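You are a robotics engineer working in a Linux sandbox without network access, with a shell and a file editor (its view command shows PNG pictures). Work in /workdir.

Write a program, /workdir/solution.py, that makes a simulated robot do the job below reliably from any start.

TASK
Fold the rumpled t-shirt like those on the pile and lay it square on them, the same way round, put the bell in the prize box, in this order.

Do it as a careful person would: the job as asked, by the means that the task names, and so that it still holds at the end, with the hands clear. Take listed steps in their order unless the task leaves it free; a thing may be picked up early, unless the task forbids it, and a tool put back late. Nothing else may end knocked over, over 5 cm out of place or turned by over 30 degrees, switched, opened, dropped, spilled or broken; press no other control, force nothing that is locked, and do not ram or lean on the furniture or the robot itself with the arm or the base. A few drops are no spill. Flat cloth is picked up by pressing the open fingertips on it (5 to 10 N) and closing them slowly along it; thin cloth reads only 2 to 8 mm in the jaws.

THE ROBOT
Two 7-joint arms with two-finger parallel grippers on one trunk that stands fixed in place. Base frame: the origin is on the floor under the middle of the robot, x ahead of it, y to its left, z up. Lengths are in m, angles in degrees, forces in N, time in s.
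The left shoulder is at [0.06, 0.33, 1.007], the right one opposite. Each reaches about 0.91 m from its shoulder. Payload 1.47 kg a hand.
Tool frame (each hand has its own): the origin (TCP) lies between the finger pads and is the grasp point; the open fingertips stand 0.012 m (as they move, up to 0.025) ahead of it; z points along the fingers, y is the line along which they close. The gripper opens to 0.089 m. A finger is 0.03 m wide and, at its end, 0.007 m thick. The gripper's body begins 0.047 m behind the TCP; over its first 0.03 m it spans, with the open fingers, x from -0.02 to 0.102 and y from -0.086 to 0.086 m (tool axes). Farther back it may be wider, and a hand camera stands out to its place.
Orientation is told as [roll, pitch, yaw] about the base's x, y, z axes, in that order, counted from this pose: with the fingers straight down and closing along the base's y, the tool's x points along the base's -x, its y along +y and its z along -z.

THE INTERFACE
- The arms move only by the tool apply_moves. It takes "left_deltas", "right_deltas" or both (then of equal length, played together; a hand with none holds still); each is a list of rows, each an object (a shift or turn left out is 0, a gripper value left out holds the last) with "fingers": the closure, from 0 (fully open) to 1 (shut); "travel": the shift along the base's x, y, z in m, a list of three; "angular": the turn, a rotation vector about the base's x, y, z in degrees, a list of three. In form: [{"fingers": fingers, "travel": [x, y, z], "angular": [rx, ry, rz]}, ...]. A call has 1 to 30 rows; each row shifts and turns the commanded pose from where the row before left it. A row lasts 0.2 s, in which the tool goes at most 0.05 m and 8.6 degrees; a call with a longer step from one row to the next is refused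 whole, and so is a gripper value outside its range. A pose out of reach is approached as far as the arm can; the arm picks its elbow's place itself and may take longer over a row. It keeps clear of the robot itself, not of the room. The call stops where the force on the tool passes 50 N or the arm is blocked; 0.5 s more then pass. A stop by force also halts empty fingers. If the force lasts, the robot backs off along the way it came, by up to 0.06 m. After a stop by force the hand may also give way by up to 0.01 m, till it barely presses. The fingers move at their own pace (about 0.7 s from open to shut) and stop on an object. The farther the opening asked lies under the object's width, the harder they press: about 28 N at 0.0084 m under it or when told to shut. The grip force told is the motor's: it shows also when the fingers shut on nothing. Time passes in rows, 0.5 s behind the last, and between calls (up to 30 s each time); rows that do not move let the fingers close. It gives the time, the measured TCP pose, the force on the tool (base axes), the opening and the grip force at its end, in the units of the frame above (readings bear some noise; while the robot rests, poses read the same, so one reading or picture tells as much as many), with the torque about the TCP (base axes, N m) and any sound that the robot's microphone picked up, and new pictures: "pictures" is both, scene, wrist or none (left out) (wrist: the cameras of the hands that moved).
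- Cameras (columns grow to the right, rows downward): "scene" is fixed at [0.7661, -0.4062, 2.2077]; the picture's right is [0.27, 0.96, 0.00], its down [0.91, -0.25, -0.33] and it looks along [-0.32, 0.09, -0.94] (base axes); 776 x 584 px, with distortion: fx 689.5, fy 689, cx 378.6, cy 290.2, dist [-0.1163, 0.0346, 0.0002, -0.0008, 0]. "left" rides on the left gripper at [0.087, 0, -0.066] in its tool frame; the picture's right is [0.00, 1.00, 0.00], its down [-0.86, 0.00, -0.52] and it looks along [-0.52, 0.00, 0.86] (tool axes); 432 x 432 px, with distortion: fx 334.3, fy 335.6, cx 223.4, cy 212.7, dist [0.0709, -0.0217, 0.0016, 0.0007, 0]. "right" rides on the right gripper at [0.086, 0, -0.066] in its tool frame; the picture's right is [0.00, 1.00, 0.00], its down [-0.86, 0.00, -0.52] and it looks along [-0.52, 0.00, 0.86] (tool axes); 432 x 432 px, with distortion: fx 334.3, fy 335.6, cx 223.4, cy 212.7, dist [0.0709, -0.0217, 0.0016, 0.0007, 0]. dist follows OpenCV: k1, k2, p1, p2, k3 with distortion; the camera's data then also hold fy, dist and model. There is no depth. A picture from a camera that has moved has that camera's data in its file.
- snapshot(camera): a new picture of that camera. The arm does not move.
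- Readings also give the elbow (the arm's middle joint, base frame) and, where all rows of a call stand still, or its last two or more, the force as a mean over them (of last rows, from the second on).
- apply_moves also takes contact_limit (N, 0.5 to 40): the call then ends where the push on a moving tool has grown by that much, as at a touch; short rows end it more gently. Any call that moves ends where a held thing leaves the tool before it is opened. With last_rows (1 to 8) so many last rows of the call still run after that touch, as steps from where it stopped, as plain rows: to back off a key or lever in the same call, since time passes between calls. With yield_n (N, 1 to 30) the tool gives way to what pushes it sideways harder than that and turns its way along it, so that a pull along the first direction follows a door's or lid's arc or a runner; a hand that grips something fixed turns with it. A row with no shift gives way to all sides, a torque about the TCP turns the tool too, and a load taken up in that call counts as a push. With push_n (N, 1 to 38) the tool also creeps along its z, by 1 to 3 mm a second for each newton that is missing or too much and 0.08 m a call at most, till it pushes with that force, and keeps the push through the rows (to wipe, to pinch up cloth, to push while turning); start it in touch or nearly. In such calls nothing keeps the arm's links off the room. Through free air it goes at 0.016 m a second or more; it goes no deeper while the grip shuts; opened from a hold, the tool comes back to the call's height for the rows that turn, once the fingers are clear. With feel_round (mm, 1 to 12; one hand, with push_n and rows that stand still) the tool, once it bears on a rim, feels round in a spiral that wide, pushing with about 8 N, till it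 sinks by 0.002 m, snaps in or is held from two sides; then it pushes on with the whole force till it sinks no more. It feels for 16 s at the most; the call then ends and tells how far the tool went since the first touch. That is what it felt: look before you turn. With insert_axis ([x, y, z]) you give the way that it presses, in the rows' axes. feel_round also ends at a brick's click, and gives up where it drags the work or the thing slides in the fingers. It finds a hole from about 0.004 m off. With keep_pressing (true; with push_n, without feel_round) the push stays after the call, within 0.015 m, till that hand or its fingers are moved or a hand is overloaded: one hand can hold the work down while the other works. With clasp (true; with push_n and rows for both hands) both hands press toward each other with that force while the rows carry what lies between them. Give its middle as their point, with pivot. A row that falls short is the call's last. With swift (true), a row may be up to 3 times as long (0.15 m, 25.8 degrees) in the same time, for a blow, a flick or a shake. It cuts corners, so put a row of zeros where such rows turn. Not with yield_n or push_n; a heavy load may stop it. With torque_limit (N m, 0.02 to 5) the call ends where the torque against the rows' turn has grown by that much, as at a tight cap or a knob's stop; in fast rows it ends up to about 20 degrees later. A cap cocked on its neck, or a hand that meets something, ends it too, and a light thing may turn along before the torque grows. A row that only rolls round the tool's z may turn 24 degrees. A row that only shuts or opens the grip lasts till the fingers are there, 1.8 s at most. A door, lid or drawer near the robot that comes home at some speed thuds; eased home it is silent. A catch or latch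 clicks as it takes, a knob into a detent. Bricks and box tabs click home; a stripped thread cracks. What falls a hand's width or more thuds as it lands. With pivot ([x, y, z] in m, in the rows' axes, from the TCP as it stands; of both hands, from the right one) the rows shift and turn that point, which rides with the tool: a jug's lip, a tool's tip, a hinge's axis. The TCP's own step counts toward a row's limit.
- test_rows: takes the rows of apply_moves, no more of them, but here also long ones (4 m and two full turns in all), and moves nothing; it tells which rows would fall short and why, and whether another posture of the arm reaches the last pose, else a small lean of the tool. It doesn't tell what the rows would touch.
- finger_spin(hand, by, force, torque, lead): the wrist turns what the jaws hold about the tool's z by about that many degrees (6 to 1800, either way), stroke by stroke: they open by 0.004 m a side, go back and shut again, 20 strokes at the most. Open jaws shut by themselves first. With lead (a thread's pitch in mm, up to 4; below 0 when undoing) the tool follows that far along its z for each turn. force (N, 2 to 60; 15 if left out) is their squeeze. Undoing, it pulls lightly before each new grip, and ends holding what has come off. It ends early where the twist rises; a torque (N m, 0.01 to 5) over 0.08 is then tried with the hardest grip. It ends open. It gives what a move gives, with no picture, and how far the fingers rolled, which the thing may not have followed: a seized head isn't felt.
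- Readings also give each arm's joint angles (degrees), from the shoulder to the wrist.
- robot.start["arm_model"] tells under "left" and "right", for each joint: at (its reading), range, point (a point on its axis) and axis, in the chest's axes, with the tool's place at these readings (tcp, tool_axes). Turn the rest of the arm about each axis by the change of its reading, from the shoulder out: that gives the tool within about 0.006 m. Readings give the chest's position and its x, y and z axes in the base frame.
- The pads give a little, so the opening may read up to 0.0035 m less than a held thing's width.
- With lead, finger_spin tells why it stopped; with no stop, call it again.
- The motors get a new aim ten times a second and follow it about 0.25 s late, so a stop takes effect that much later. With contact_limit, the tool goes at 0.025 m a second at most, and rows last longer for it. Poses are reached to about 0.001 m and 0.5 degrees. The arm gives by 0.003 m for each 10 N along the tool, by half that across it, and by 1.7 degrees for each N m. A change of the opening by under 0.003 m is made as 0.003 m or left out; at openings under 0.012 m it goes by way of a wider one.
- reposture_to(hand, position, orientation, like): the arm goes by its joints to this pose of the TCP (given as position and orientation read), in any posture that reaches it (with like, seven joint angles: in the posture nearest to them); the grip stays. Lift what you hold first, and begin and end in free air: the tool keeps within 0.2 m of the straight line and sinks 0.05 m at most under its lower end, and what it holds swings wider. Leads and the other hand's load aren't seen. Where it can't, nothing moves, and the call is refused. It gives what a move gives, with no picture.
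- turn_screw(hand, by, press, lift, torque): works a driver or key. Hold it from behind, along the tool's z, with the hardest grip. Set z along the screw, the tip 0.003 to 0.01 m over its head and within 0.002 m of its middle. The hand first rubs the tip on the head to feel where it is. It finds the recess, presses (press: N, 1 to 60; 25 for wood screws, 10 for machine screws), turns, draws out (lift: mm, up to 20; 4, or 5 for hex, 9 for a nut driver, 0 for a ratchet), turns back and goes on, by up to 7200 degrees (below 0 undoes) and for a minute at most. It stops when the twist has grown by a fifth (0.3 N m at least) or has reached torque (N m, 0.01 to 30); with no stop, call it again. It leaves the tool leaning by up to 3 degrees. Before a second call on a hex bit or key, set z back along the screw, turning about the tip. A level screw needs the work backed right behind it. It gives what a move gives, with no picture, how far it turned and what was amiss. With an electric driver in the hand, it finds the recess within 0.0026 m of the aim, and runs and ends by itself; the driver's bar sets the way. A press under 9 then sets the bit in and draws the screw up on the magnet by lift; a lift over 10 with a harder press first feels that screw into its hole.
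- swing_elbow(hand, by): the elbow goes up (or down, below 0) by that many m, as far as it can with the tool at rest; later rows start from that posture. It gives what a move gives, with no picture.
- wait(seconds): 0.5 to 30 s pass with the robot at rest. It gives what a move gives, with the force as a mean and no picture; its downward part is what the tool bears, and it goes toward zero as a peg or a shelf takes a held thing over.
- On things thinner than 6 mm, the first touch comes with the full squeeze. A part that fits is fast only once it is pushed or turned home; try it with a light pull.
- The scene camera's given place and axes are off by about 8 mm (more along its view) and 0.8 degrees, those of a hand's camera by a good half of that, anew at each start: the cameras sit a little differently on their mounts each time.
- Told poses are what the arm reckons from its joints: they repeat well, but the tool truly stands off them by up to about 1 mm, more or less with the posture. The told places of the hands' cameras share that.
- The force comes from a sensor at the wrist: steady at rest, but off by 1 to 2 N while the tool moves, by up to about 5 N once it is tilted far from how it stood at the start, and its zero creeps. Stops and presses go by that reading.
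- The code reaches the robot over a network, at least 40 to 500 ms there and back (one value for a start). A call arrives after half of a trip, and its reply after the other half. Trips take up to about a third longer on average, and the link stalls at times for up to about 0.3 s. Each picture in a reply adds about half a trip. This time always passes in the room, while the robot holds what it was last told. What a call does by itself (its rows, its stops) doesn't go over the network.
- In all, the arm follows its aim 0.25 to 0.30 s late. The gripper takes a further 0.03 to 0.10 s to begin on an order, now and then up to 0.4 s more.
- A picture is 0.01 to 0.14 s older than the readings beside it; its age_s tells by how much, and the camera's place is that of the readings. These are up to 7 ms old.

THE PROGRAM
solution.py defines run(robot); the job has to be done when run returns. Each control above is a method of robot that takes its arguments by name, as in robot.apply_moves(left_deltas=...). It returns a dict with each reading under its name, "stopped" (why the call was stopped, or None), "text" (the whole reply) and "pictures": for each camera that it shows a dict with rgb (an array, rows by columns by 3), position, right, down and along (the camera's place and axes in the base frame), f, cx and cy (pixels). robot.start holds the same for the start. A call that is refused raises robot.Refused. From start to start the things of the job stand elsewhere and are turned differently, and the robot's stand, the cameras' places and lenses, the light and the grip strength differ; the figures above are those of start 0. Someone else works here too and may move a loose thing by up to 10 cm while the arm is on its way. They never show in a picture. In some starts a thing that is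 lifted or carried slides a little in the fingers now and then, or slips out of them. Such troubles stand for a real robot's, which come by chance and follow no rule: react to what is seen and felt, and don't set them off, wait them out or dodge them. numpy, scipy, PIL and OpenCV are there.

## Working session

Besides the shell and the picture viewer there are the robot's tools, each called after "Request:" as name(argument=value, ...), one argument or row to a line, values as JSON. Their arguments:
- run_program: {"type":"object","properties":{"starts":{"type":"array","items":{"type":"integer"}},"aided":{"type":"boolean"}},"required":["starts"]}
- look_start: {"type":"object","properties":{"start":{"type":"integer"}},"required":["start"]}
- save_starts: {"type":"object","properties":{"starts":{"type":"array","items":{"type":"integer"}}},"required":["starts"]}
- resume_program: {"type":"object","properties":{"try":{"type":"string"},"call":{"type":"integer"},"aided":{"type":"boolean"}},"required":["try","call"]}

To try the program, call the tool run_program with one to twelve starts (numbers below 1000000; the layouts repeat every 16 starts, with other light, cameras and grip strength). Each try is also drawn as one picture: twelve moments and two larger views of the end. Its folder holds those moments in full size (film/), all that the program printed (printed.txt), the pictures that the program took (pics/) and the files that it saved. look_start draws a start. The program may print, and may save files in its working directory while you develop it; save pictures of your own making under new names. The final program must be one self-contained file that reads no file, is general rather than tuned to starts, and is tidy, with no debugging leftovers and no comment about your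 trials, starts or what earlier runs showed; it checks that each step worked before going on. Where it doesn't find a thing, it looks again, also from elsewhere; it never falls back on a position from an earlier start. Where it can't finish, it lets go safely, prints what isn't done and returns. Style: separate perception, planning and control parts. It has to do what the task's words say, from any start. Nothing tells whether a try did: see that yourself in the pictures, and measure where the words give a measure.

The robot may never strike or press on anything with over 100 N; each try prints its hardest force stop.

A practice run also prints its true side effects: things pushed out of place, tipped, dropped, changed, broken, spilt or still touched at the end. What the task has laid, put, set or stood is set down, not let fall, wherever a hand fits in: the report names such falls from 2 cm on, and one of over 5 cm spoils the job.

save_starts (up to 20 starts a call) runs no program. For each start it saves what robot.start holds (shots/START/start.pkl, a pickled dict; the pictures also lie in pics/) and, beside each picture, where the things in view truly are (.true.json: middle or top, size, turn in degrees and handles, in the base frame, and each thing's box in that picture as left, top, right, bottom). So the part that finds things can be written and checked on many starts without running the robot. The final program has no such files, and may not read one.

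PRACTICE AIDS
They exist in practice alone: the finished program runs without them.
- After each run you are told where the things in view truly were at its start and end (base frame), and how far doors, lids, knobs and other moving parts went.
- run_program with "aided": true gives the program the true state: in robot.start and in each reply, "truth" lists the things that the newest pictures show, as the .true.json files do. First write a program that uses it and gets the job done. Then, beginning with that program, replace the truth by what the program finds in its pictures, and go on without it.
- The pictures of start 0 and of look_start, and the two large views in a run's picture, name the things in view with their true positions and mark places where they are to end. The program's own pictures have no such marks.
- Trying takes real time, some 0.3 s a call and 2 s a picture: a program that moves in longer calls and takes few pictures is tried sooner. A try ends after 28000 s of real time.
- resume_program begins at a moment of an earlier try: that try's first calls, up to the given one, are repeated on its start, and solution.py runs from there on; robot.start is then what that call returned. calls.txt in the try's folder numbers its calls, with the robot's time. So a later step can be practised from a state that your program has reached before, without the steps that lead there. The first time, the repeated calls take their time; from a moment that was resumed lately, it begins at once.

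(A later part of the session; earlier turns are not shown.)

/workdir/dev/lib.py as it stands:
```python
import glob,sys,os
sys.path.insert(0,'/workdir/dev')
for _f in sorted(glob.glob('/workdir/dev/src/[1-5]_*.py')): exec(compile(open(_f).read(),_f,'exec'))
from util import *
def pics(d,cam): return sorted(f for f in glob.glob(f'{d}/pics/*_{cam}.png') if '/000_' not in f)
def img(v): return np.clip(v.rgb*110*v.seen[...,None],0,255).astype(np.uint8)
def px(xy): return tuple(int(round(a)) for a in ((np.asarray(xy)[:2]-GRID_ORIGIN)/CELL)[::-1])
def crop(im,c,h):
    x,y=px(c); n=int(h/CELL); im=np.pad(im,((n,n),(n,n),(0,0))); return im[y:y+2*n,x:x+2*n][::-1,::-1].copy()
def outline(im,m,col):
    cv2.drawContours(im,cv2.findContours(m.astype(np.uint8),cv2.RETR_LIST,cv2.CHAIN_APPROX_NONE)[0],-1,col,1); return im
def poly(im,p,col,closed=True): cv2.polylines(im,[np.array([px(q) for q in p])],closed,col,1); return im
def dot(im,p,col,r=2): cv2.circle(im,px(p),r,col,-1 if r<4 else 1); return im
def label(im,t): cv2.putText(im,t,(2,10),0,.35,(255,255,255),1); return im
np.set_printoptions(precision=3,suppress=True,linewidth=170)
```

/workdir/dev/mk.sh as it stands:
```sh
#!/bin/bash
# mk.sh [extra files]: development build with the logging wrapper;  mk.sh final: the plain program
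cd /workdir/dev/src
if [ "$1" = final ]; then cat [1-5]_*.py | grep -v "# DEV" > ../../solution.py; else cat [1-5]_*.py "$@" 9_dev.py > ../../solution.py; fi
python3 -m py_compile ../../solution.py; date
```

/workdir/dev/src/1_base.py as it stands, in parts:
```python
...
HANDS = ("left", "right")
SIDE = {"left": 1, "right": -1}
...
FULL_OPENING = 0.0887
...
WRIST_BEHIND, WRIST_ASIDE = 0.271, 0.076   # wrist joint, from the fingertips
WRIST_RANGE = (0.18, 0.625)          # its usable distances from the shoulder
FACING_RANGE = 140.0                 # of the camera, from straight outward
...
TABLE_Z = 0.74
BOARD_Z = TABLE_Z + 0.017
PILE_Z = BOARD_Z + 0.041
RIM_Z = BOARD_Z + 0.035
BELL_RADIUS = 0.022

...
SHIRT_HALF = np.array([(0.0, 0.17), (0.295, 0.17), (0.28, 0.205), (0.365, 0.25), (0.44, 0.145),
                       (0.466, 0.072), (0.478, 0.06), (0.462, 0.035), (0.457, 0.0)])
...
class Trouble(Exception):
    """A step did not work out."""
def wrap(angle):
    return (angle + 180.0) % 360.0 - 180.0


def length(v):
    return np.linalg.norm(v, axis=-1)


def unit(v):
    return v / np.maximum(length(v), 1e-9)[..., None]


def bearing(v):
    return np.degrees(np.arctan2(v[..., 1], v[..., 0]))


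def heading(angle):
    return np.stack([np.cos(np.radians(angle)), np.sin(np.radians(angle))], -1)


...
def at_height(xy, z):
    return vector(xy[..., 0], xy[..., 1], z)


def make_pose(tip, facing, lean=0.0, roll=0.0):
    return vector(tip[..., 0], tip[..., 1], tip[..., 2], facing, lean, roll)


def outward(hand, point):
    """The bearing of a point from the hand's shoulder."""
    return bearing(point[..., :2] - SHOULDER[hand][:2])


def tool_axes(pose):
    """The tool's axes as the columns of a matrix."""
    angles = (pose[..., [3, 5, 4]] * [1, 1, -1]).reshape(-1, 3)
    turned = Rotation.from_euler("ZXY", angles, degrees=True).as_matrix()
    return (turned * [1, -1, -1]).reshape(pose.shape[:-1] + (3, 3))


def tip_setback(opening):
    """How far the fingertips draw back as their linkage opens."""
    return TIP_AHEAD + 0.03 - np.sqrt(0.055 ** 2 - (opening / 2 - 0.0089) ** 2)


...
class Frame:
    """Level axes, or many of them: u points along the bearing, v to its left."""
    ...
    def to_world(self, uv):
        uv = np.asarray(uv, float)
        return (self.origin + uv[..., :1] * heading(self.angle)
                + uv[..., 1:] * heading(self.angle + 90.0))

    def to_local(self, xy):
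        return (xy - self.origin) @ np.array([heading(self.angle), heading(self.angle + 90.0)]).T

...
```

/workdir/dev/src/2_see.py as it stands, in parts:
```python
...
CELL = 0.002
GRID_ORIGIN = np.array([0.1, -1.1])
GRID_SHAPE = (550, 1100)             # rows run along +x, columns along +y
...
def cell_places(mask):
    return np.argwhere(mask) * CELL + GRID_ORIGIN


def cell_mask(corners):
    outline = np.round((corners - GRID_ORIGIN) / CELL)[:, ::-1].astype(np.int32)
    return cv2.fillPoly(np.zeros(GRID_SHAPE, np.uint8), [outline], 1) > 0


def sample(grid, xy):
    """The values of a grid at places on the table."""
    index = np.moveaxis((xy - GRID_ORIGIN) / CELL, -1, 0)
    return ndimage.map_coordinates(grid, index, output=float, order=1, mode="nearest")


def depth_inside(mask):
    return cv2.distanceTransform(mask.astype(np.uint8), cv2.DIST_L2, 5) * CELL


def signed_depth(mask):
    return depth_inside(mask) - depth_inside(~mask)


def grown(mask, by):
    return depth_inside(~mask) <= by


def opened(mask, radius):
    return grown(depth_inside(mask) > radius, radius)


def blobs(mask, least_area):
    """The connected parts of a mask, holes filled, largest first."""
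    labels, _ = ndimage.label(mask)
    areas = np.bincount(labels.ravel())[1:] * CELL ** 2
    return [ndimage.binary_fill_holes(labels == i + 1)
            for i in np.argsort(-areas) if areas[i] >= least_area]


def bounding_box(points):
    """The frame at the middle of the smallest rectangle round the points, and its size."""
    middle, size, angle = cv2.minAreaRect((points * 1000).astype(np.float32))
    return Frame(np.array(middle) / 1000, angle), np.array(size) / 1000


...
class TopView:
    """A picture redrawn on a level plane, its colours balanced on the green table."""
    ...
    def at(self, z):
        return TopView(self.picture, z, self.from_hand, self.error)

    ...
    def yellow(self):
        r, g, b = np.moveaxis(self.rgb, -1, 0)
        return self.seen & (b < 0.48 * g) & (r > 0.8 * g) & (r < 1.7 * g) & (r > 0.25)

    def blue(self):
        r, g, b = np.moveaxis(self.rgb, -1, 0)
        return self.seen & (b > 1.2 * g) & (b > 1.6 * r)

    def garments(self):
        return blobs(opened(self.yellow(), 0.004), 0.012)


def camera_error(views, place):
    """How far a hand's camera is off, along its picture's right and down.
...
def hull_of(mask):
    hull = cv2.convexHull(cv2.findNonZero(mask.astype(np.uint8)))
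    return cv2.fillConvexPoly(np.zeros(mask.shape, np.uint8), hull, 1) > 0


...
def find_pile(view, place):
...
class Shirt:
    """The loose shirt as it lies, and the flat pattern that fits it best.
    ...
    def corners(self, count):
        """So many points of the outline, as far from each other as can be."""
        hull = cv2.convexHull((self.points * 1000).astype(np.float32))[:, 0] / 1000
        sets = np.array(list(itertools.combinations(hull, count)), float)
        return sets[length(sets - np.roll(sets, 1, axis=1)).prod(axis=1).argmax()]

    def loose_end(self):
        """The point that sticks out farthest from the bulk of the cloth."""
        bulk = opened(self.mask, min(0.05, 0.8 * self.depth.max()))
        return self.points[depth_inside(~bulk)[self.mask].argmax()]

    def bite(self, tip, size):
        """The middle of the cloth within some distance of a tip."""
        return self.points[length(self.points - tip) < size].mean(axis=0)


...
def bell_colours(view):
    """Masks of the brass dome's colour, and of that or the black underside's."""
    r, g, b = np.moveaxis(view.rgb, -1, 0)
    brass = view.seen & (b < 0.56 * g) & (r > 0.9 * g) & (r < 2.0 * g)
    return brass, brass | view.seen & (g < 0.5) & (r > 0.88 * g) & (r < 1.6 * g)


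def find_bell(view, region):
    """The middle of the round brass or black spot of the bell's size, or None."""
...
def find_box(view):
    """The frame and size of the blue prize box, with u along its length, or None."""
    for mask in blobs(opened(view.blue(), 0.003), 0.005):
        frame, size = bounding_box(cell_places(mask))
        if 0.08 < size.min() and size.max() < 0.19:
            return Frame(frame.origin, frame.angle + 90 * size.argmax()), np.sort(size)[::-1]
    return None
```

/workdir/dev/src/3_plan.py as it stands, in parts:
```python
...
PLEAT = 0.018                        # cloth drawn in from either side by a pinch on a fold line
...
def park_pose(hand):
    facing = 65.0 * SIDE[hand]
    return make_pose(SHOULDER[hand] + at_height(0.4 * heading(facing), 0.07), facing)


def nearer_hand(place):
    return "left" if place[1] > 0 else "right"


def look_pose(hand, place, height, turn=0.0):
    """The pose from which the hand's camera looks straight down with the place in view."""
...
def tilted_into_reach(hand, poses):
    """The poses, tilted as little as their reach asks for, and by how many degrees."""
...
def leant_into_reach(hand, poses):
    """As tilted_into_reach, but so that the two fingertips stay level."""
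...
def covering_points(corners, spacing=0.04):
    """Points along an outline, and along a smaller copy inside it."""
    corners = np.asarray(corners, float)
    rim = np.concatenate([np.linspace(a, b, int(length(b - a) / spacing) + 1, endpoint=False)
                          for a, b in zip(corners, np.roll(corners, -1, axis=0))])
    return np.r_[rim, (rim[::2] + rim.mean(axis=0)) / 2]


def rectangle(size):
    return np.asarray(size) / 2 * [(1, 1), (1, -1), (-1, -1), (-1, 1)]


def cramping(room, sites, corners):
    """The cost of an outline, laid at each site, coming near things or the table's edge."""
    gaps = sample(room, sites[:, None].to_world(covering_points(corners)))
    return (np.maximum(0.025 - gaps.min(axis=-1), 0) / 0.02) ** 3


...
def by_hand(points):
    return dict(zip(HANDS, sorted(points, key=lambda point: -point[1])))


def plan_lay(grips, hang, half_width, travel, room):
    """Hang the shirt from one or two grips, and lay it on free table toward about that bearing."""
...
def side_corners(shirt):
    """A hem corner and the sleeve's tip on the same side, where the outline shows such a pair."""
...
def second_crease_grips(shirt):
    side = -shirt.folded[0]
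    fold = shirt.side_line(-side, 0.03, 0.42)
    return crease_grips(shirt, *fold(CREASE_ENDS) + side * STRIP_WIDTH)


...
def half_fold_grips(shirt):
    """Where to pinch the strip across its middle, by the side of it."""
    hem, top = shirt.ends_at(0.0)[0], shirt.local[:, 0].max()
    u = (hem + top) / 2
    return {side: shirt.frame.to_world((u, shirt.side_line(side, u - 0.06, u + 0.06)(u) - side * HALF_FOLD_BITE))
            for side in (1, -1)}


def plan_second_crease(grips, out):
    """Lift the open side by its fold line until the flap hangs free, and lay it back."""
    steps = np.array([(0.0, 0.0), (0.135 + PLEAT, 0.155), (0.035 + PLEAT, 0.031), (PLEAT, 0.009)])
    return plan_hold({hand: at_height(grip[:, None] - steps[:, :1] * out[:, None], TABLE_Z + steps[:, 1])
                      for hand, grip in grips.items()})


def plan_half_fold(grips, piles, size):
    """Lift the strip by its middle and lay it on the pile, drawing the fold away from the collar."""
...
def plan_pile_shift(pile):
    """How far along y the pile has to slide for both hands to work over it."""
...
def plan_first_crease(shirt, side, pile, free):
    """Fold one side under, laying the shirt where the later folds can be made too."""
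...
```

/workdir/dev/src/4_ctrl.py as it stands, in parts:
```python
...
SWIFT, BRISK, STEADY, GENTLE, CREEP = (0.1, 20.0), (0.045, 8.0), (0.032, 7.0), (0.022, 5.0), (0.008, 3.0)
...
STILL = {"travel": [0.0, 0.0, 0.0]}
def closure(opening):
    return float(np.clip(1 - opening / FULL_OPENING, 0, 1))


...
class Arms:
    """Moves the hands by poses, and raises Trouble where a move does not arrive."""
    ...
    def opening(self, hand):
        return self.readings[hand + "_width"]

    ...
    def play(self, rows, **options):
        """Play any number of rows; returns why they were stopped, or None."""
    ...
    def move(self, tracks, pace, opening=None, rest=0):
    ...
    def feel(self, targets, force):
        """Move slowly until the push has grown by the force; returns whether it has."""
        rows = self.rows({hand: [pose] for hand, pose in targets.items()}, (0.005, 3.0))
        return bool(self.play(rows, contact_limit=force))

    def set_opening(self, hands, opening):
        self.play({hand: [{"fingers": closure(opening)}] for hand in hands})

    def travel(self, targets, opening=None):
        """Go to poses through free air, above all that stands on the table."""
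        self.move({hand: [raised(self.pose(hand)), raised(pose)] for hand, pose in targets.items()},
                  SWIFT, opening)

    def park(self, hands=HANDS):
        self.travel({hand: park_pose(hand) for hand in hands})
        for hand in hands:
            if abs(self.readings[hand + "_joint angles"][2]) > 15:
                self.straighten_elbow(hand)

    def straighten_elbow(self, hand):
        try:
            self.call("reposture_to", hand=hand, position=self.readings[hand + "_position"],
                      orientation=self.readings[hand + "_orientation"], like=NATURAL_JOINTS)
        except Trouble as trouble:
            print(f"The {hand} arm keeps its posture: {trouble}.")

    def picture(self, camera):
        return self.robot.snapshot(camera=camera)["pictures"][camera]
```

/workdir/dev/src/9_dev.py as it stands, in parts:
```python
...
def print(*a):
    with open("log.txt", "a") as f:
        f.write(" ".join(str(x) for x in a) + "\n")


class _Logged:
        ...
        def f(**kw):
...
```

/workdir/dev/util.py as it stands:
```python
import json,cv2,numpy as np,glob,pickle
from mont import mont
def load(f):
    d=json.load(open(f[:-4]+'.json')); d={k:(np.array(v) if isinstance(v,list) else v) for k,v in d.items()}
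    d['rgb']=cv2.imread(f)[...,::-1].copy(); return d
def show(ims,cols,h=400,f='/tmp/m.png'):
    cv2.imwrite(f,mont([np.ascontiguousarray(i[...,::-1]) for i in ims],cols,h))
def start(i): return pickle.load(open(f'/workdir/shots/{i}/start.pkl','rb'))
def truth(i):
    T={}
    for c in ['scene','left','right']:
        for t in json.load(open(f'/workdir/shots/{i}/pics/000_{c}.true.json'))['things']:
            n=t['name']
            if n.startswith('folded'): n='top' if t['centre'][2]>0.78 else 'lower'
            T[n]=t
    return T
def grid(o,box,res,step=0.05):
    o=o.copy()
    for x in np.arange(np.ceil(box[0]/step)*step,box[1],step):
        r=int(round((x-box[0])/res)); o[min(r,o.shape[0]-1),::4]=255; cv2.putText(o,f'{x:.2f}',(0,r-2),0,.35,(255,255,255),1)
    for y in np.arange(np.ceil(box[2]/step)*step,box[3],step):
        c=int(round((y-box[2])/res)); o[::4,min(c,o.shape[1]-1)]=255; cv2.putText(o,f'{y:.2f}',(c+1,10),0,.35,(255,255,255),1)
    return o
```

```bash
cd /workdir/dev/src
sed -i 's/WRIST_RANGE = (0.18, 0.625) /WRIST_RANGE = (0.15, 0.633) /' 1_base.py
cat >> 2_see.py <<'E'

def spot_pile(view):
    """Roughly where a well-filled yellow rectangle lies, or None."""
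    for mask in view.garments():
        frame, size = bounding_box(cell_places(mask))
        if size.min() > 0.17 and size.max() < 0.3 and mask.sum() * CELL ** 2 > 0.82 * size.prod():
            return frame.origin
    return None


def loose_garment(view, pile):
    """The mask of the largest garment that is not on the pile's board, or None."""
    board = cell_mask(pile.board.to_world(rectangle(pile.board_size)))
    return next(iter(view.garments(~board)), None)


def spot_shirt(view, pile):
    mask = loose_garment(view, pile)
    return None if mask is None else cell_places(mask).mean(axis=0)

E
python3 - <<'E'
s=open('2_see.py').read()
s=s.replace('''    def garments(self):
        return blobs(opened(self.yellow(), 0.004), 0.012)''','''    def red(self):
        r, g, _ = np.moveaxis(self.rgb, -1, 0)
        return self.seen & (r > 2.0 * g) & (r > 0.4)

    def wood(self):
        r, g, b = np.moveaxis(self.rgb, -1, 0)
        return opened(self.seen & (r > 0.98 * g) & (b > 0.52 * g) & (b < 0.84 * g) & (g > 0.5), 0.008)

    def garments(self, region=True):
        return blobs(opened(self.yellow() & region, 0.004), 0.012)''')
s=s.replace('''        if 0.08 < size.min() and size.max() < 0.19:''','''        if 0.08 < size.min() and size.max() < 0.19 and view.seen[grown(mask, 0.004)].all():''')
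open('2_see.py','w').write(s)
s=open('3_plan.py').read()
a=s.index('def rectangle'); b=s.index('def cramping'); r=s[a:b]; s=s[:a]+s[b:]
s+='''
def next_step(shirt, done):
    """What to do with the shirt as it lies, given the steps that led to this."""
    last = done[-1] if done else None
    folds = len(shirt.folded)
    if shirt.match > (0.82, 0.87, 0.88)[folds]:
        if folds == 0:
            return "first side" if shirt.face_up else "turn over"
        if shirt.face_up and last in (None, ("first side", "second side")[folds - 1]):
            return ("second side", "stack")[folds - 1]
    repeated = done[-2:] == [last] * 2
    if side_corners(shirt) is not None and (last == "by two ends" or last == "by one side" and not repeated):
        return "by one side"
    if last == "by one end" or last == "by two ends" and not repeated:
        return "by two ends"
    return "by one end"


def plan_spreading(step, shirt, room):
    """Each hanging lets other corners drop out, until the shirt hangs open by one of its sides."""
    if step == "by one end":
        grip = shirt.bite(shirt.bite(shirt.loose_end(), 0.045), 0.025)
        hand = "left" if grip[1] > -0.08 else "right"
        return plan_lay({hand: grip}, 0.56, 0.13, 90 * SIDE[hand], room)
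    if step == "by two ends":
        return plan_lay(by_hand([shirt.bite(tip, 0.022) for tip in shirt.corners(2)]), 0.37, 0.27, 0, room)
    if step == "turn over":
        sides = [shirt.frame.to_world(SHIRT_HALF[[0, 3]] * [1, side]) for side in (1, -1)]
        tips = [shirt.points[length(shirt.points - tip).argmin()] for tip in min(sides, key=lambda s: s[:, 0].sum())]
    else:
        tips = side_corners(shirt)
    grips = by_hand([shirt.bite(tip, 0.03) for tip in tips])
    body_beyond = Frame(grips["left"], bearing(grips["right"] - grips["left"])).to_local(shirt.middle)[1] > 0
    return plan_lay(grips, 0.49, 0.26, 180 if body_beyond != (step == "turn over") else 0, room)


def plan_slide(pile, shift):
    """A hand, and its poses before and after pushing the board's edge with the open fingertips."""
    hand = nearer_hand(pile.board.origin)
    facing = wrap(2 * pile.board.angle) / 2 - 90 * np.sign(shift)
    touch = pile.board.origin + (pile.board_size[1] / 2 + 0.013) * heading(facing)
    tips = np.array([touch + 0.015 * heading(facing), touch + (0, shift / 4), touch + (0, shift),
                     touch + (0, shift) + 0.025 * heading(facing)])
    poses, _ = leant_into_reach(hand, make_pose(at_height(tips, TABLE_Z + 0.006), facing, -10.0))
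    poses[:, :3] += tip_setback(FULL_OPENING) * tool_axes(poses)[:, :, 2]
    return hand, poses


def plan_bell_grasp(hand, view, bell):
    """The grasp whose fingers come down beside the dome, clear of its lever, the box and the board's edge."""
    near = grown(cell_mask(bell + rectangle((0.01, 0.01))), 0.07)
    wood = view.at(BOARD_Z).wood() & near
    board = hull_of(wood) if wood.any() else wood
    on_board = sample(signed_depth(board), bell[None])[0] > 0.002
    in_the_way = (3.0 * grown(opened(view.at(RIM_Z).blue(), 0.006), 0.004) + 1.0 * bell_colours(view)[1]
                  + 3.0 * (not on_board) * grown(board, 0.003))
    facings = outward(hand, bell) + np.arange(-100, 101, 5)
    finger = covering_points(rectangle((0.032, 0.022)) + [0, BELL_RADIUS + 0.014], 0.004)
    fingers = Frame(bell, facings[:, None]).to_world(np.r_[finger, -finger])
    facing = facings[np.argmin(sample(in_the_way, fingers).mean(axis=1) + np.abs(facings - facings.mean()) / 3000)]
    return make_pose(at_height(bell, (BOARD_Z if on_board else TABLE_Z) + 0.004), facing)


def plan_box_place(hand, view, box):
    """The pose over the box's floor farthest from its walls and contents, the fingers across the box."""
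    frame, size = box
    room = depth_inside(cell_mask(frame.to_world(rectangle(size))) & ~view.red())
    place = cell_places(room > room.max() - 0.003).mean(axis=0)
    facing = outward(hand, place) + wrap(2 * (frame.angle - outward(hand, place))) / 2
    return make_pose(at_height(place, BOARD_Z), facing)

'''
open('3_plan.py','w').write(s)
s=open('1_base.py').read()
s=s.replace('def make_pose',r+'def make_pose')
open('1_base.py','w').write(s)
E
cat >> 4_ctrl.py <<'E'

def shifted(pose, xy=(0.0, 0.0), up=0.0, along_fingers=0.0):
    return np.r_[pose[:3] + [*xy, up] + along_fingers * tool_axes(pose)[:, 2], pose[3:]]


def check_cloth_held(arms, hands):
    for hand in hands:
        if arms.opening(hand) < 0.001:
            raise Trouble(f"the {hand} hand holds no cloth")


def pinch(arms, poses, opening, draw):
    """Press the open fingertips on the cloth and shut them, drawing the hands aside meanwhile."""
    touching = {hand: shifted(pose, up=0.015 * abs(np.sin(np.radians(pose[4]))), along_fingers=tip_setback(opening))
                for hand, pose in poses.items()}
    arms.travel({hand: shifted(pose, along_fingers=-0.05) for hand, pose in touching.items()}, opening)
    arms.move({hand: [shifted(pose, along_fingers=gap) for gap in (-0.05, -0.012)]
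               for hand, pose in touching.items()}, BRISK)
    shutting = [{"travel": [draw[0] / 5, draw[1] / 5, 0.0], "angular": [0.0, 0.0, 0.1 * (-1) ** i],
                 "fingers": closure(opening * (4 - i) / 5)} for i in range(5)]
    arms.play({hand: [STILL] * 4 + shutting + [STILL] for hand in poses}, push_n=7)
    check_cloth_held(arms, poses)


def pull_taut(arms, tracks):
    """Part the hands until the cloth between them pulls; returns the tracks, widened to match."""
    def widened(poses, by):
        apart = unit(poses["left"][:2] - poses["right"][:2])
        return {hand: tilted_into_reach(hand, shifted(poses[hand], SIDE[hand] * by / 2 * apart))[0] for hand in HANDS}

    def span():
        return length(arms.pose("left")[:3] - arms.pose("right")[:3])

    before = span()
    arms.feel(widened({hand: arms.pose(hand) for hand in HANDS}, 0.1), 2.0)
    steps = [widened(dict(zip(tracks, poses)), span() - before - 0.01) for poses in zip(*tracks.values())]
    return {hand: [step[hand] for step in steps] for hand in tracks}


def lift_and_lay(arms, hold, opening, taut=False, draw=(0.0, 0.0), pace=STEADY):
    """Carry out a hold: pinch, lift, lay down, and let go with a stroke that flattens the pleat."""
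    pinch(arms, {hand: track[0] for hand, track in hold.tracks.items()}, opening, draw)
    arms.move({hand: track[1:-2] for hand, track in hold.tracks.items()}, BRISK if taut else STEADY, rest=2)
    check_cloth_held(arms, hold.tracks)
    down = {hand: track[-2:] for hand, track in hold.tracks.items()}
    if taut:
        down = pull_taut(arms, down)
    arms.move(down, pace)
    check_cloth_held(arms, down)
    arms.set_opening(down, 0.028)
    stroke = {hand: shifted(end, 0.04 * unit(end[:2] - before[:2]), 0.017) for hand, (before, end) in down.items()}
    arms.move({hand: [tilted_into_reach(hand, pose)[0]] for hand, pose in stroke.items()}, GENTLE)
    arms.park(list(down))


def let_go(arms):
    """Lower whatever the hands hold until it lies, then open and withdraw them."""
    holding = [hand for hand in HANDS if arms.readings[hand + "_gripper_force"] > 5 and arms.opening(hand) > 0.001]
    if holding:
        poses = {hand: arms.pose(hand) for hand in holding}
        for z, go in ((PILE_Z + 0.05, lambda rows: arms.play(rows)),
                      (TABLE_Z + 0.015, lambda rows: arms.play(rows, contact_limit=4))):
            go(arms.rows({hand: [tilted_into_reach(hand, shifted(pose, up=min(z - pose[2], 0)))[0]]
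                          for hand, pose in poses.items()}, STEADY))
    arms.set_opening(HANDS, 0.06)
    for hands in (HANDS, HANDS[:1], HANDS[1:], HANDS):
        try:
            arms.park(hands)
            if hands is HANDS:
                return
        except Trouble as trouble:
            print(f"Withdrawing the hands: {trouble}.")


def slide_board(arms, pile, shift):
    hand, poses = plan_slide(pile, shift)
    arms.travel({hand: poses[0]}, FULL_OPENING)
    arms.move({hand: [shifted(poses[0], up=0.03)]}, STEADY)
    if arms.feel({hand: poses[0]}, 8):
        raise Trouble("the fingers met something beside the pile's board")
    arms.move({hand: poses[1:]}, CREEP)


def pick_up(arms, hand, grasp):
    arms.move({hand: [shifted(grasp, up=0.035)]}, STEADY, opening=0.076)
    arms.feel({hand: grasp}, 5)
    if arms.pose(hand)[2] > grasp[2] + 0.02:
        raise Trouble("the fingers came down on something beside the bell")
    arms.play({hand: [{"fingers": closure(opening)} for opening in (0.058, 0.05, 0.044, 0.02)]})
    if not 0.03 < arms.opening(hand) < 0.058:
        raise Trouble("the bell is not between the fingers")


def set_down(arms, hand, place):
    """Carry the bell just over the rim, and lower it until it stands."""
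    over_rim = [shifted(pose, up=RIM_Z + 0.016 - pose[2]) for pose in (arms.pose(hand), place)]
    arms.move({hand: over_rim}, GENTLE)
    if arms.opening(hand) < 0.03:
        raise Trouble("the bell slipped out")
    arms.feel({hand: place}, 3)
    if arms.pose(hand)[2] > RIM_Z - 0.005:
        raise Trouble("the bell came down on the rim or on something in the box")
    arms.set_opening([hand], arms.opening(hand) + 0.014)
    arms.move({hand: [shifted(over_rim[1], up=0.03)]}, GENTLE)

E
cat > 5_task.py <<'E'

# ----------------------------------------------------------------------------
# The job
# ----------------------------------------------------------------------------

LOOKOUTS = np.array([(0.55, -0.3), (0.5, -0.7), (0.6, 0.15), (0.6, 0.6), (0.3, -0.1), (0.3, -0.6)])
MOST_SHIRT_STEPS = 26
MOST_BELL_TRIES = 6


class Job:
    """Looks, chooses a step, has it carried out, and looks again."""

    def __init__(self, robot):
        self.arms = Arms(robot)
        self.camera_errors = {hand: np.zeros(2) for hand in HANDS}
        self.clear = np.zeros(GRID_SHAPE, bool)
        self.pile = self.pile_home = self.shirt_place = None

    def view(self, camera, z):
        """A new picture of a camera; it also renews the map of where the table is clear."""
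        view = TopView(self.arms.picture(camera), z, camera in HANDS, self.camera_errors.get(camera, (0, 0)))
        clear = view.table()
        for mask in view.garments():
            clear |= grown(mask, 0.012)
        renewed = view.seen if camera in HANDS or not self.clear.any() else False
        self.clear = np.where(renewed, clear, self.clear)
        return view

    def look(self, place, z=TABLE_Z + 0.008, height=0.6, turn=0.0, hand=None):
        hand = hand or nearer_hand(place)
        self.arms.make_way(hand)
        self.arms.travel({hand: look_pose(hand, place, height, turn)}, FULL_OPENING)
        return self.view(hand, z)

    def search(self, name, spot, z):
        """What spot finds in the scene camera's picture, or else from one lookout after another."""
        self.arms.park()
        found = spot(self.view("scene", z))
        for place in LOOKOUTS:
            if found is None:
                found = spot(self.look(place, z))
        if found is None:
            raise Trouble(f"the {name} is nowhere to be seen")
        return found

    def calibrate(self, hand, place):
        views = [self.look(place, turn=turn, hand=hand) for turn in (40 * SIDE[hand], -40 * SIDE[hand])]
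        self.camera_errors[hand] += camera_error(views, place)

    def survey(self):
        place = self.search("pile", spot_pile, TABLE_Z + 0.02)
        hand = nearer_hand(place)
        self.calibrate(hand, place)
        self.pile = self.pile_home = find_pile(self.view(hand, TABLE_Z), place)
        self.shirt_place = self.search("t-shirt", lambda view: spot_shirt(view, self.pile), TABLE_Z + 0.02)
        self.calibrate(HANDS[hand == "left"], self.shirt_place)

    def free_table(self):
        board = cell_mask(self.pile.board.to_world(rectangle(self.pile.board_size)))
        return ~opened(~self.clear | board, 0.007)

    def look_at_shirt(self):
        for height in (0.64, 0.7):
            view = self.look(self.shirt_place, height=height)
            if loose_garment(view, self.pile) is None:
                view = self.look(self.search("t-shirt", lambda v: spot_shirt(v, self.pile), view.z), height=height)
            mask = loose_garment(view, self.pile)
            if mask is None:
                raise Trouble("the t-shirt is not where it seemed to be")
            shirt = Shirt(view, mask)
            self.shirt_place = shirt.middle
            if shirt.whole:
                break
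        return shirt

    def carry_out(self, hold, opening, **options):
        if len(hold.tracks) == 1:
            self.arms.make_way(*hold.tracks)
        else:
            self.arms.park()
        print("   hold", round(float(hold.cost), 2), {h: np.round(t[[0, -3, -1]], 2).tolist() for h, t in hold.tracks.items()})  # DEV
        lift_and_lay(self.arms, hold, opening, **options)
        self.shirt_place = np.mean([track[[-3, -1], :2] for track in hold.tracks.values()], axis=(0, 1))

    def spread(self, step, shirt):
        hold = plan_spreading(step, shirt, signed_depth(self.free_table()))
        two_hands = len(hold.tracks) == 2
        self.carry_out(hold, 0.04 if two_hands else 0.06, taut=two_hands, pace=BRISK)

    def fold_first_side(self, shirt):
        nearer = 1 if heading(shirt.frame.angle + 90)[0] < 0 else -1
        near, far = (plan_first_crease(shirt, side, self.pile, self.free_table()) for side in (nearer, -nearer))
        self.carry_out(near if near.cost < far.cost + 1 else far, 2 * PLEAT)

    def fold_second_side(self, shirt):
        points = second_crease_grips(shirt)
        out = heading(bearing(points[1] - points[0]) - 90 * shirt.folded[0])
        holds = [plan_second_crease(dict(zip(hands, points[:, None])), out[None])[0] for hands in (HANDS, HANDS[::-1])]
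        self.carry_out(min(holds, key=lambda hold: hold.cost), 2 * PLEAT, draw=-PLEAT * out)

    def slide_pile(self, shift):
        self.arms.make_way(nearer_hand(self.pile.board.origin))
        place = self.pile.frame.origin + (0, shift)
        slide_board(self.arms, self.pile, shift)
        self.pile = find_pile(self.look(place), place)
        print("   pile", self.pile)  # DEV

    def fold_onto_pile(self, shirt):
        grips = half_fold_grips(shirt)
        piles = Frame(self.pile.frame.origin[None], np.array([self.pile.frame.angle]))
        self.carry_out(plan_half_fold(grips, piles, self.pile.size)[0], 0.05, pace=GENTLE)
        view = self.look(self.pile.frame.origin, PILE_Z + 0.01, height=0.5)

    def stack_shirt(self):
        done = []
        for _ in range(MOST_SHIRT_STEPS):
            try:
                shirt = self.look_at_shirt()
                step = next_step(shirt, done)
                print("STEP", step, "match", round(shirt.match, 3), shirt.folded, shirt.face_up, shirt.whole, shirt.frame.origin.round(3), round(shirt.frame.angle), length(shirt.corners(3) - np.roll(shirt.corners(3), 1, 0)).round(3))  # DEV
                if _ >= DEV_STEPS and step not in ("stack", "second side"): return False  # DEV
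                if step == "stack":
                    shift = plan_pile_shift(self.pile)
                    if shift:
                        self.slide_pile(shift)
                    self.fold_onto_pile(shirt)
                    return True
                elif step == "second side":
                    self.fold_second_side(shirt)
                elif step == "first side":
                    self.fold_first_side(shirt)
                else:
                    self.spread(step, shirt)
                done.append(step)
            except Trouble as trouble:
                print(f"Trying again: {trouble}.")
                let_go(self.arms)
        return False

    def slide_pile_home(self):
        for _ in range(3):
            shift = self.pile_home.board.origin[1] - self.pile.board.origin[1]
            if abs(shift) < 0.01:
                return True
            self.slide_pile(shift)
        return False

    def look_down(self, hand, pose, z):
        """The view from an upright hand some way above a pose."""
        self.arms.make_way(hand)
        self.arms.travel({hand: pose}, FULL_OPENING)
        return self.view(hand, z)

    def box_bell(self):
        table = grown(hull_of(opened(self.clear, 0.03)), 0.03)
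        for _ in range(MOST_BELL_TRIES + 1):
            try:
                place = self.search("prize box", find_box, RIM_Z)[0].origin
                bell = self.search("bell", lambda view: find_bell(view, table), BELL_Z)
                hand = nearer_hand(place)
                over_box = make_pose(at_height(place, RIM_Z + 0.2), outward(hand, place))
                view = self.look_down(hand, over_box, RIM_Z)
                box = find_box(view)
                if box is None:
                    raise Trouble("the prize box is not where it seemed to be")
                inside = cell_mask(box[0].to_world(rectangle(box[1] - 0.03)))
                if find_bell(view.at(BELL_Z), inside) is not None:
                    return True
                target = plan_box_place(hand, view, box)
                grasp = make_pose(at_height(bell, BELL_Z), outward(hand, bell))
                for _ in range(2):
                    view = self.look_down(hand, grasp, BELL_Z)
                    bell = find_bell(view, table)
                    if bell is None:
                        raise Trouble("the bell is not where it was")
                    grasp = plan_bell_grasp(hand, view, bell)
                    print("   bell", grasp.round(3), target.round(3))  # DEV
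                self.arms.travel({hand: grasp})
                pick_up(self.arms, hand, grasp)
                set_down(self.arms, hand, target)
                if find_bell(self.look_down(hand, over_box, BELL_Z), inside) is not None:
                    return True
            except Trouble as trouble:
                print(f"Trying again: {trouble}.")
                let_go(self.arms)
        return False


DEV_STEPS = 7  # DEV


def run(robot):
    job = Job(robot)
    job.survey()
    print("   pile", job.pile)  # DEV
    if job.stack_shirt():
        job.slide_pile_home()
        job.box_bell()
    job.arms.park()
    job.arms.picture("scene")  # DEV
E
python3 - <<'E'
s=open('4_ctrl.py').read()
s=s.replace('''        self.travel({hand: park_pose(hand) for hand in hands})
        for hand in hands:
            if abs(self.readings[hand + "_joint angles"][2]) > 15:
                self.straighten_elbow(hand)
''','''        away = {hand: park_pose(hand) for hand in hands if length(self.pose(hand)[:3] - park_pose(hand)[:3]) > 0.02}
        if away:
            self.travel(away)
        for hand in away:
            if abs(self.readings[hand + "_joint angles"][2]) > 20:
                self.straighten_elbow(hand)

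    def make_way(self, hand):
        self.park([other for other in HANDS if other != hand])
''')
open('4_ctrl.py','w').write(s)
s=open('1_base.py').read()
s=s.replace("BELL_RADIUS = 0.022","BELL_Z = BOARD_Z + 0.008             # of its rim, between standing on the table and on a board\nBELL_RADIUS = 0.022")
open('1_base.py','w').write(s)
E
cat > ../fake.py <<'E'
# kinematic stand-in robot that shows a fixed top view; catches Python errors before a real run
exec(open('/workdir/dev/lib.py').read())
def texture(f,z=TABLE_Z+.008):
    v=TopView(load(f'/workdir/runs/{f}.png'),z); return img(v),grown(v.garments()[0],.004)
base=TopView(load(pics('/workdir/runs/013_start19','scene')[0]),TABLE_Z+.02,False); BG=img(base); BG[~base.seen]=(90,110,95); BG[:,480:780][70:420]=(90,110,95)
STATES=[texture(f) for f in ['013_start19/pics/007_left','004_start3/pics/016_right','004_start3/pics/031_left','005_start3/pics/052_left','006_start3/pics/052_left','007_start3/pics/072_left','008_start3/pics/084_left']]
class Fake:
    class Refused(Exception): pass
    def __init__(s):
        s.start=start(3); s.r=dict(s.start); s.k=0; s.cams=s.start['pictures']; s.t=0
    def apply_moves(s,**kw):
        r=dict(s.r,stopped=None)
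        for h in HANDS:
            rows=kw.get(h+'_deltas')
            if not rows: continue
            assert len(rows)<=30; json.dumps(rows); n=len(rows)
            p=np.array(r[h+'_position']); R=Rotation.from_euler('xyz',r[h+'_orientation'],degrees=True)
            for w in rows:
                k=3 if kw.get('swift') else 1
                assert length(np.array(w.get('travel',[0,0,0])))<=.05*k and length(np.array(w.get('angular',[0,0,0])))<=8.6*k
                p=p+w.get('travel',0); R=Rotation.from_rotvec(w.get('angular',[0,0,0]),degrees=True)*R
                if 'fingers' in w: r[h+'_width']=max(.003 if s.k<7 else .043,(1-w['fingers'])*.0887)
            r[h+'_position']=p.tolist(); r[h+'_orientation']=R.as_euler('xyz',degrees=True).tolist(); r[h+'_gripper_force']=20
            r[h+'_joint angles']=[0]*6+[SIDE[h]*wrap(bearing(R.as_matrix()[:,1])+90-outward(h,p))]
        s.t+=n*.2+.8
        if kw.get('push_n'): s.k+=1
        s.r=r; return r
    def snapshot(s,camera):
        p=dict(s.cams[camera])
        if camera!='scene':
            R=Rotation.from_euler('xyz',s.r[camera+'_orientation'],degrees=True).as_matrix()*[-1,1,-1]
            p.update(position=s.r[camera+'_position']+R@[.087,0,-.066],right=R@[0,1,0],down=R@[-.857,0,-.515],along=R@[-.515,0,.857])
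        T=BG.copy()
        if s.k<7: im,m=STATES[s.k]; T[m]=im[m]
        H,W=p['rgb'].shape[:2]; g=np.stack(np.meshgrid(np.arange(W),np.arange(H)),-1).astype(float)
        n=cv2.undistortPoints(g.reshape(-1,1,2),np.array([[p['f'],0,p['cx']],[0,p['fy'],p['cy']],[0,0,1]]),np.array(p['dist'],float)).reshape(-1,2)
        d=np.c_[n,np.ones(len(n))]@np.array([p['right'],p['down'],p['along']]); w=p['position']+d*((.76-p['position'][2])/d[:,2:])
        p['rgb']=cv2.remap(T,((w[:,:2]-GRID_ORIGIN)/CELL)[:,::-1].reshape(H,W,2).astype(np.float32),None,cv2.INTER_LINEAR)
        return {'pictures':{camera:p}}
MOST_BELL_TRIES=0
F=Fake(); run(F); print('sim time',F.t); A=Arms(F); A.readings=F.r; let_go(A)
E
time python3 ../fake.py 2>&1 | cut -c1-330
```

```text
   pile Pile(frame=Frame(origin=array([ 0.556, -0.406]), angle=2.815556764602661), size=array([0.236, 0.211]), board=Frame(origin=array([ 0.563, -0.403]), angle=2.815556764602661), board_size=array([0.262, 0.246]))
STEP by one end match 0.326 (1, -1) False True [0.691 0.508] -120 [0.168 0.212 0.2  ]
   hold 0.28 {'left': [[0.66, 0.35, 0.74, 1.88, 0.0, 0.0], [0.36, -0.22, 1.32, -61.52, 36.87, 0.0], [0.52, 0.35, 0.75, 2.52, -0.0, -0.0]]}
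STEP by two ends match 0.651 (1, -1) True True [ 0.588 -0.109] 109 [0.208 0.31  0.352]
   hold 0.0 {'left': [[0.46, 0.28, 0.74, -76.26, 0.0, 0.0], [0.34, 0.21, 1.13, -90.0, 0.0, 0.0], [0.74, 0.21, 0.75, -90.0, 0.0, 0.0]], 'right': [[0.54, -0.07, 0.74, 103.74, 0.0, 0.0], [0.34, -0.16, 1.13, 90.0, 0.0, -0.0], [0.74, -0.16, 0.75, 90.0, -0.0, 0.0]]}
STEP by one side match 0.734 (1,) True True [0.736 0.35 ] -89 [0.508 0.499 0.395]
   hold 1.33 {'left': [[0.52, -0.02, 0.74, -21.17, 0.0, 0.0], [0.82, 0.24, 1.25, -90.0, 5.19, 46.57], [0.29, 0.24, 0.75, -90.0, 0.0, 0.0]], 'right': [[0.86, -0.15, 0.74, 38.83, 32.0, 0.0], [0.82, -0.14, 1.25, -30.0, 49.11, 27.59], [0.29, -0.14, 0.75, -30.0, 32.0, 0.0]]}
STEP turn over match 0.899 () False True [ 0.613 -0.171] 95 [0.512 0.434 0.4  ]
   hold 0.0 {'left': [[0.39, 0.18, 0.74, -75.33, 0.0, 0.0], [0.22, 0.22, 1.25, -90.0, 0.0, 0.0], [0.74, 0.22, 0.75, -90.0, 0.0, 0.0]], 'right': [[0.48, -0.16, 0.74, 104.67, 0.0, 0.0], [0.22, -0.12, 1.25, 90.0, 0.0, 0.0], [0.74, -0.12, 0.75, 90.0, 0.09, -0.3]]}
STEP first side match 0.884 () True True [ 0.415 -0.172] 80 [0.52  0.496 0.39 ]
   hold 0.25 {'right': [[0.36, -0.15, 0.74, 85.73, 0.0, 0.0], [0.72, -0.17, 1.1, 90.0, 3.4, -13.93], [0.34, -0.17, 0.75, 90.0, 0.0, -0.0]], 'left': [[0.39, 0.27, 0.74, -94.27, 0.0, 0.0], [0.72, 0.27, 1.1, -90.0, 0.99, 11.34], [0.34, 0.27, 0.75, -90.0, -0.0, -0.0]]}
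STEP second side match 0.91 (-1,) True True [ 0.579 -0.163] 89 [0.468 0.326 0.52 ]
   hold 0.0 {'right': [[0.49, -0.16, 0.74, 90.01, 0.0, 0.0], [0.64, -0.16, 0.9, 90.01, -0.0, 0.0], [0.5, -0.16, 0.75, 90.01, 0.0, -0.0]], 'left': [[0.49, 0.28, 0.74, -89.99, 0.0, 0.0], [0.64, 0.28, 0.9, -89.99, -0.0, -0.0], [0.5, 0.28, 0.75, -89.99, 0.0, 0.0]]}
STEP stack match 0.907 (1, -1) True True [ 0.575 -0.168] 89 [0.514 0.501 0.208]
   pile Pile(frame=Frame(origin=array([ 0.556, -0.404]), angle=2.8624050617218018), size=array([0.236, 0.21 ]), board=Frame(origin=array([ 0.563, -0.404]), angle=2.8624050617218018), board_size=array([0.262, 0.246]))
   hold 56.72 {'left': [[0.52, 0.07, 0.74, -0.82, 30.0, 0.0], [0.72, -0.33, 1.06, -87.14, 47.75, 94.97], [0.45, -0.35, 0.82, -87.14, 30.0, 40.0]], 'right': [[0.64, 0.07, 0.74, -0.82, 0.0, 0.0], [0.73, -0.46, 1.06, -87.14, 0.0, 40.0], [0.46, -0.47, 0.82, -87.14, 0.0, 40.0]]}
   bell [ 0.256 -0.3    0.744  8.72   0.     0.   ] [  0.345  -0.411   0.757 -90.      0.      0.   ]
   bell [ 0.256 -0.3    0.744  8.702  0.     0.   ] [  0.345  -0.411   0.757 -90.      0.      0.   ]
sim time 264.8
real	0m14.508s
user	0m16.129s
sys	0m1.022s
```

```bash
cd /workdir/dev; ./mk.sh
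cat > rv.py <<'E'
# rv.py RUN [h] [first] [starts...]: one row of wrist views per start + short log
exec(open('/workdir/dev/lib.py').read())
import re
run=sys.argv[1]; h=int(sys.argv[2]) if len(sys.argv)>2 else 220; first=int(sys.argv[3]) if len(sys.argv)>3 else 6
rows=[]
for d in sorted(glob.glob(f'/workdir/runs/{run}_*'),key=lambda d:int(d.split('start')[1])):
    n=d.split('start')[1]
    if sys.argv[4:] and n not in sys.argv[4:]: continue
    L=open(d+'/log.txt').read().split('\n') if os.path.exists(d+'/log.txt') else open(d+'/printed.txt').read().split('\n')
    out=[]
    for l in L:
        if l.startswith('STEP'): m=re.match(r'STEP (.*) match (\S+)',l); out.append(''.join(w[0] for w in m[1].split())+':'+m[2][1:4])
        elif l and not l.startswith(' '): out.append('<'+l[:110]+'>')
    print(n,f'(L{int(n)%16})',' '.join(out))
    F=[f for f in sorted(glob.glob(d+'/pics/*t.png')) if '/000_' not in f and json.load(open(f[:-4]+'.json'))['position'][2]>1.15][first:]
    ims=[label(cv2.resize(cv2.imread(f),(h,h),interpolation=cv2.INTER_AREA),f's{n} '+os.path.basename(f)[:5]) for f in F[:1900//h]]
    if ims: rows.append(np.hstack(ims))
W=max(r.shape[1] for r in rows); cv2.imwrite('/tmp/m.png',np.vstack([np.pad(r,((0,0),(0,W-r.shape[1]),(0,0))) for r in rows]))
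E
```

```text
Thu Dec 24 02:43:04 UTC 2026
```

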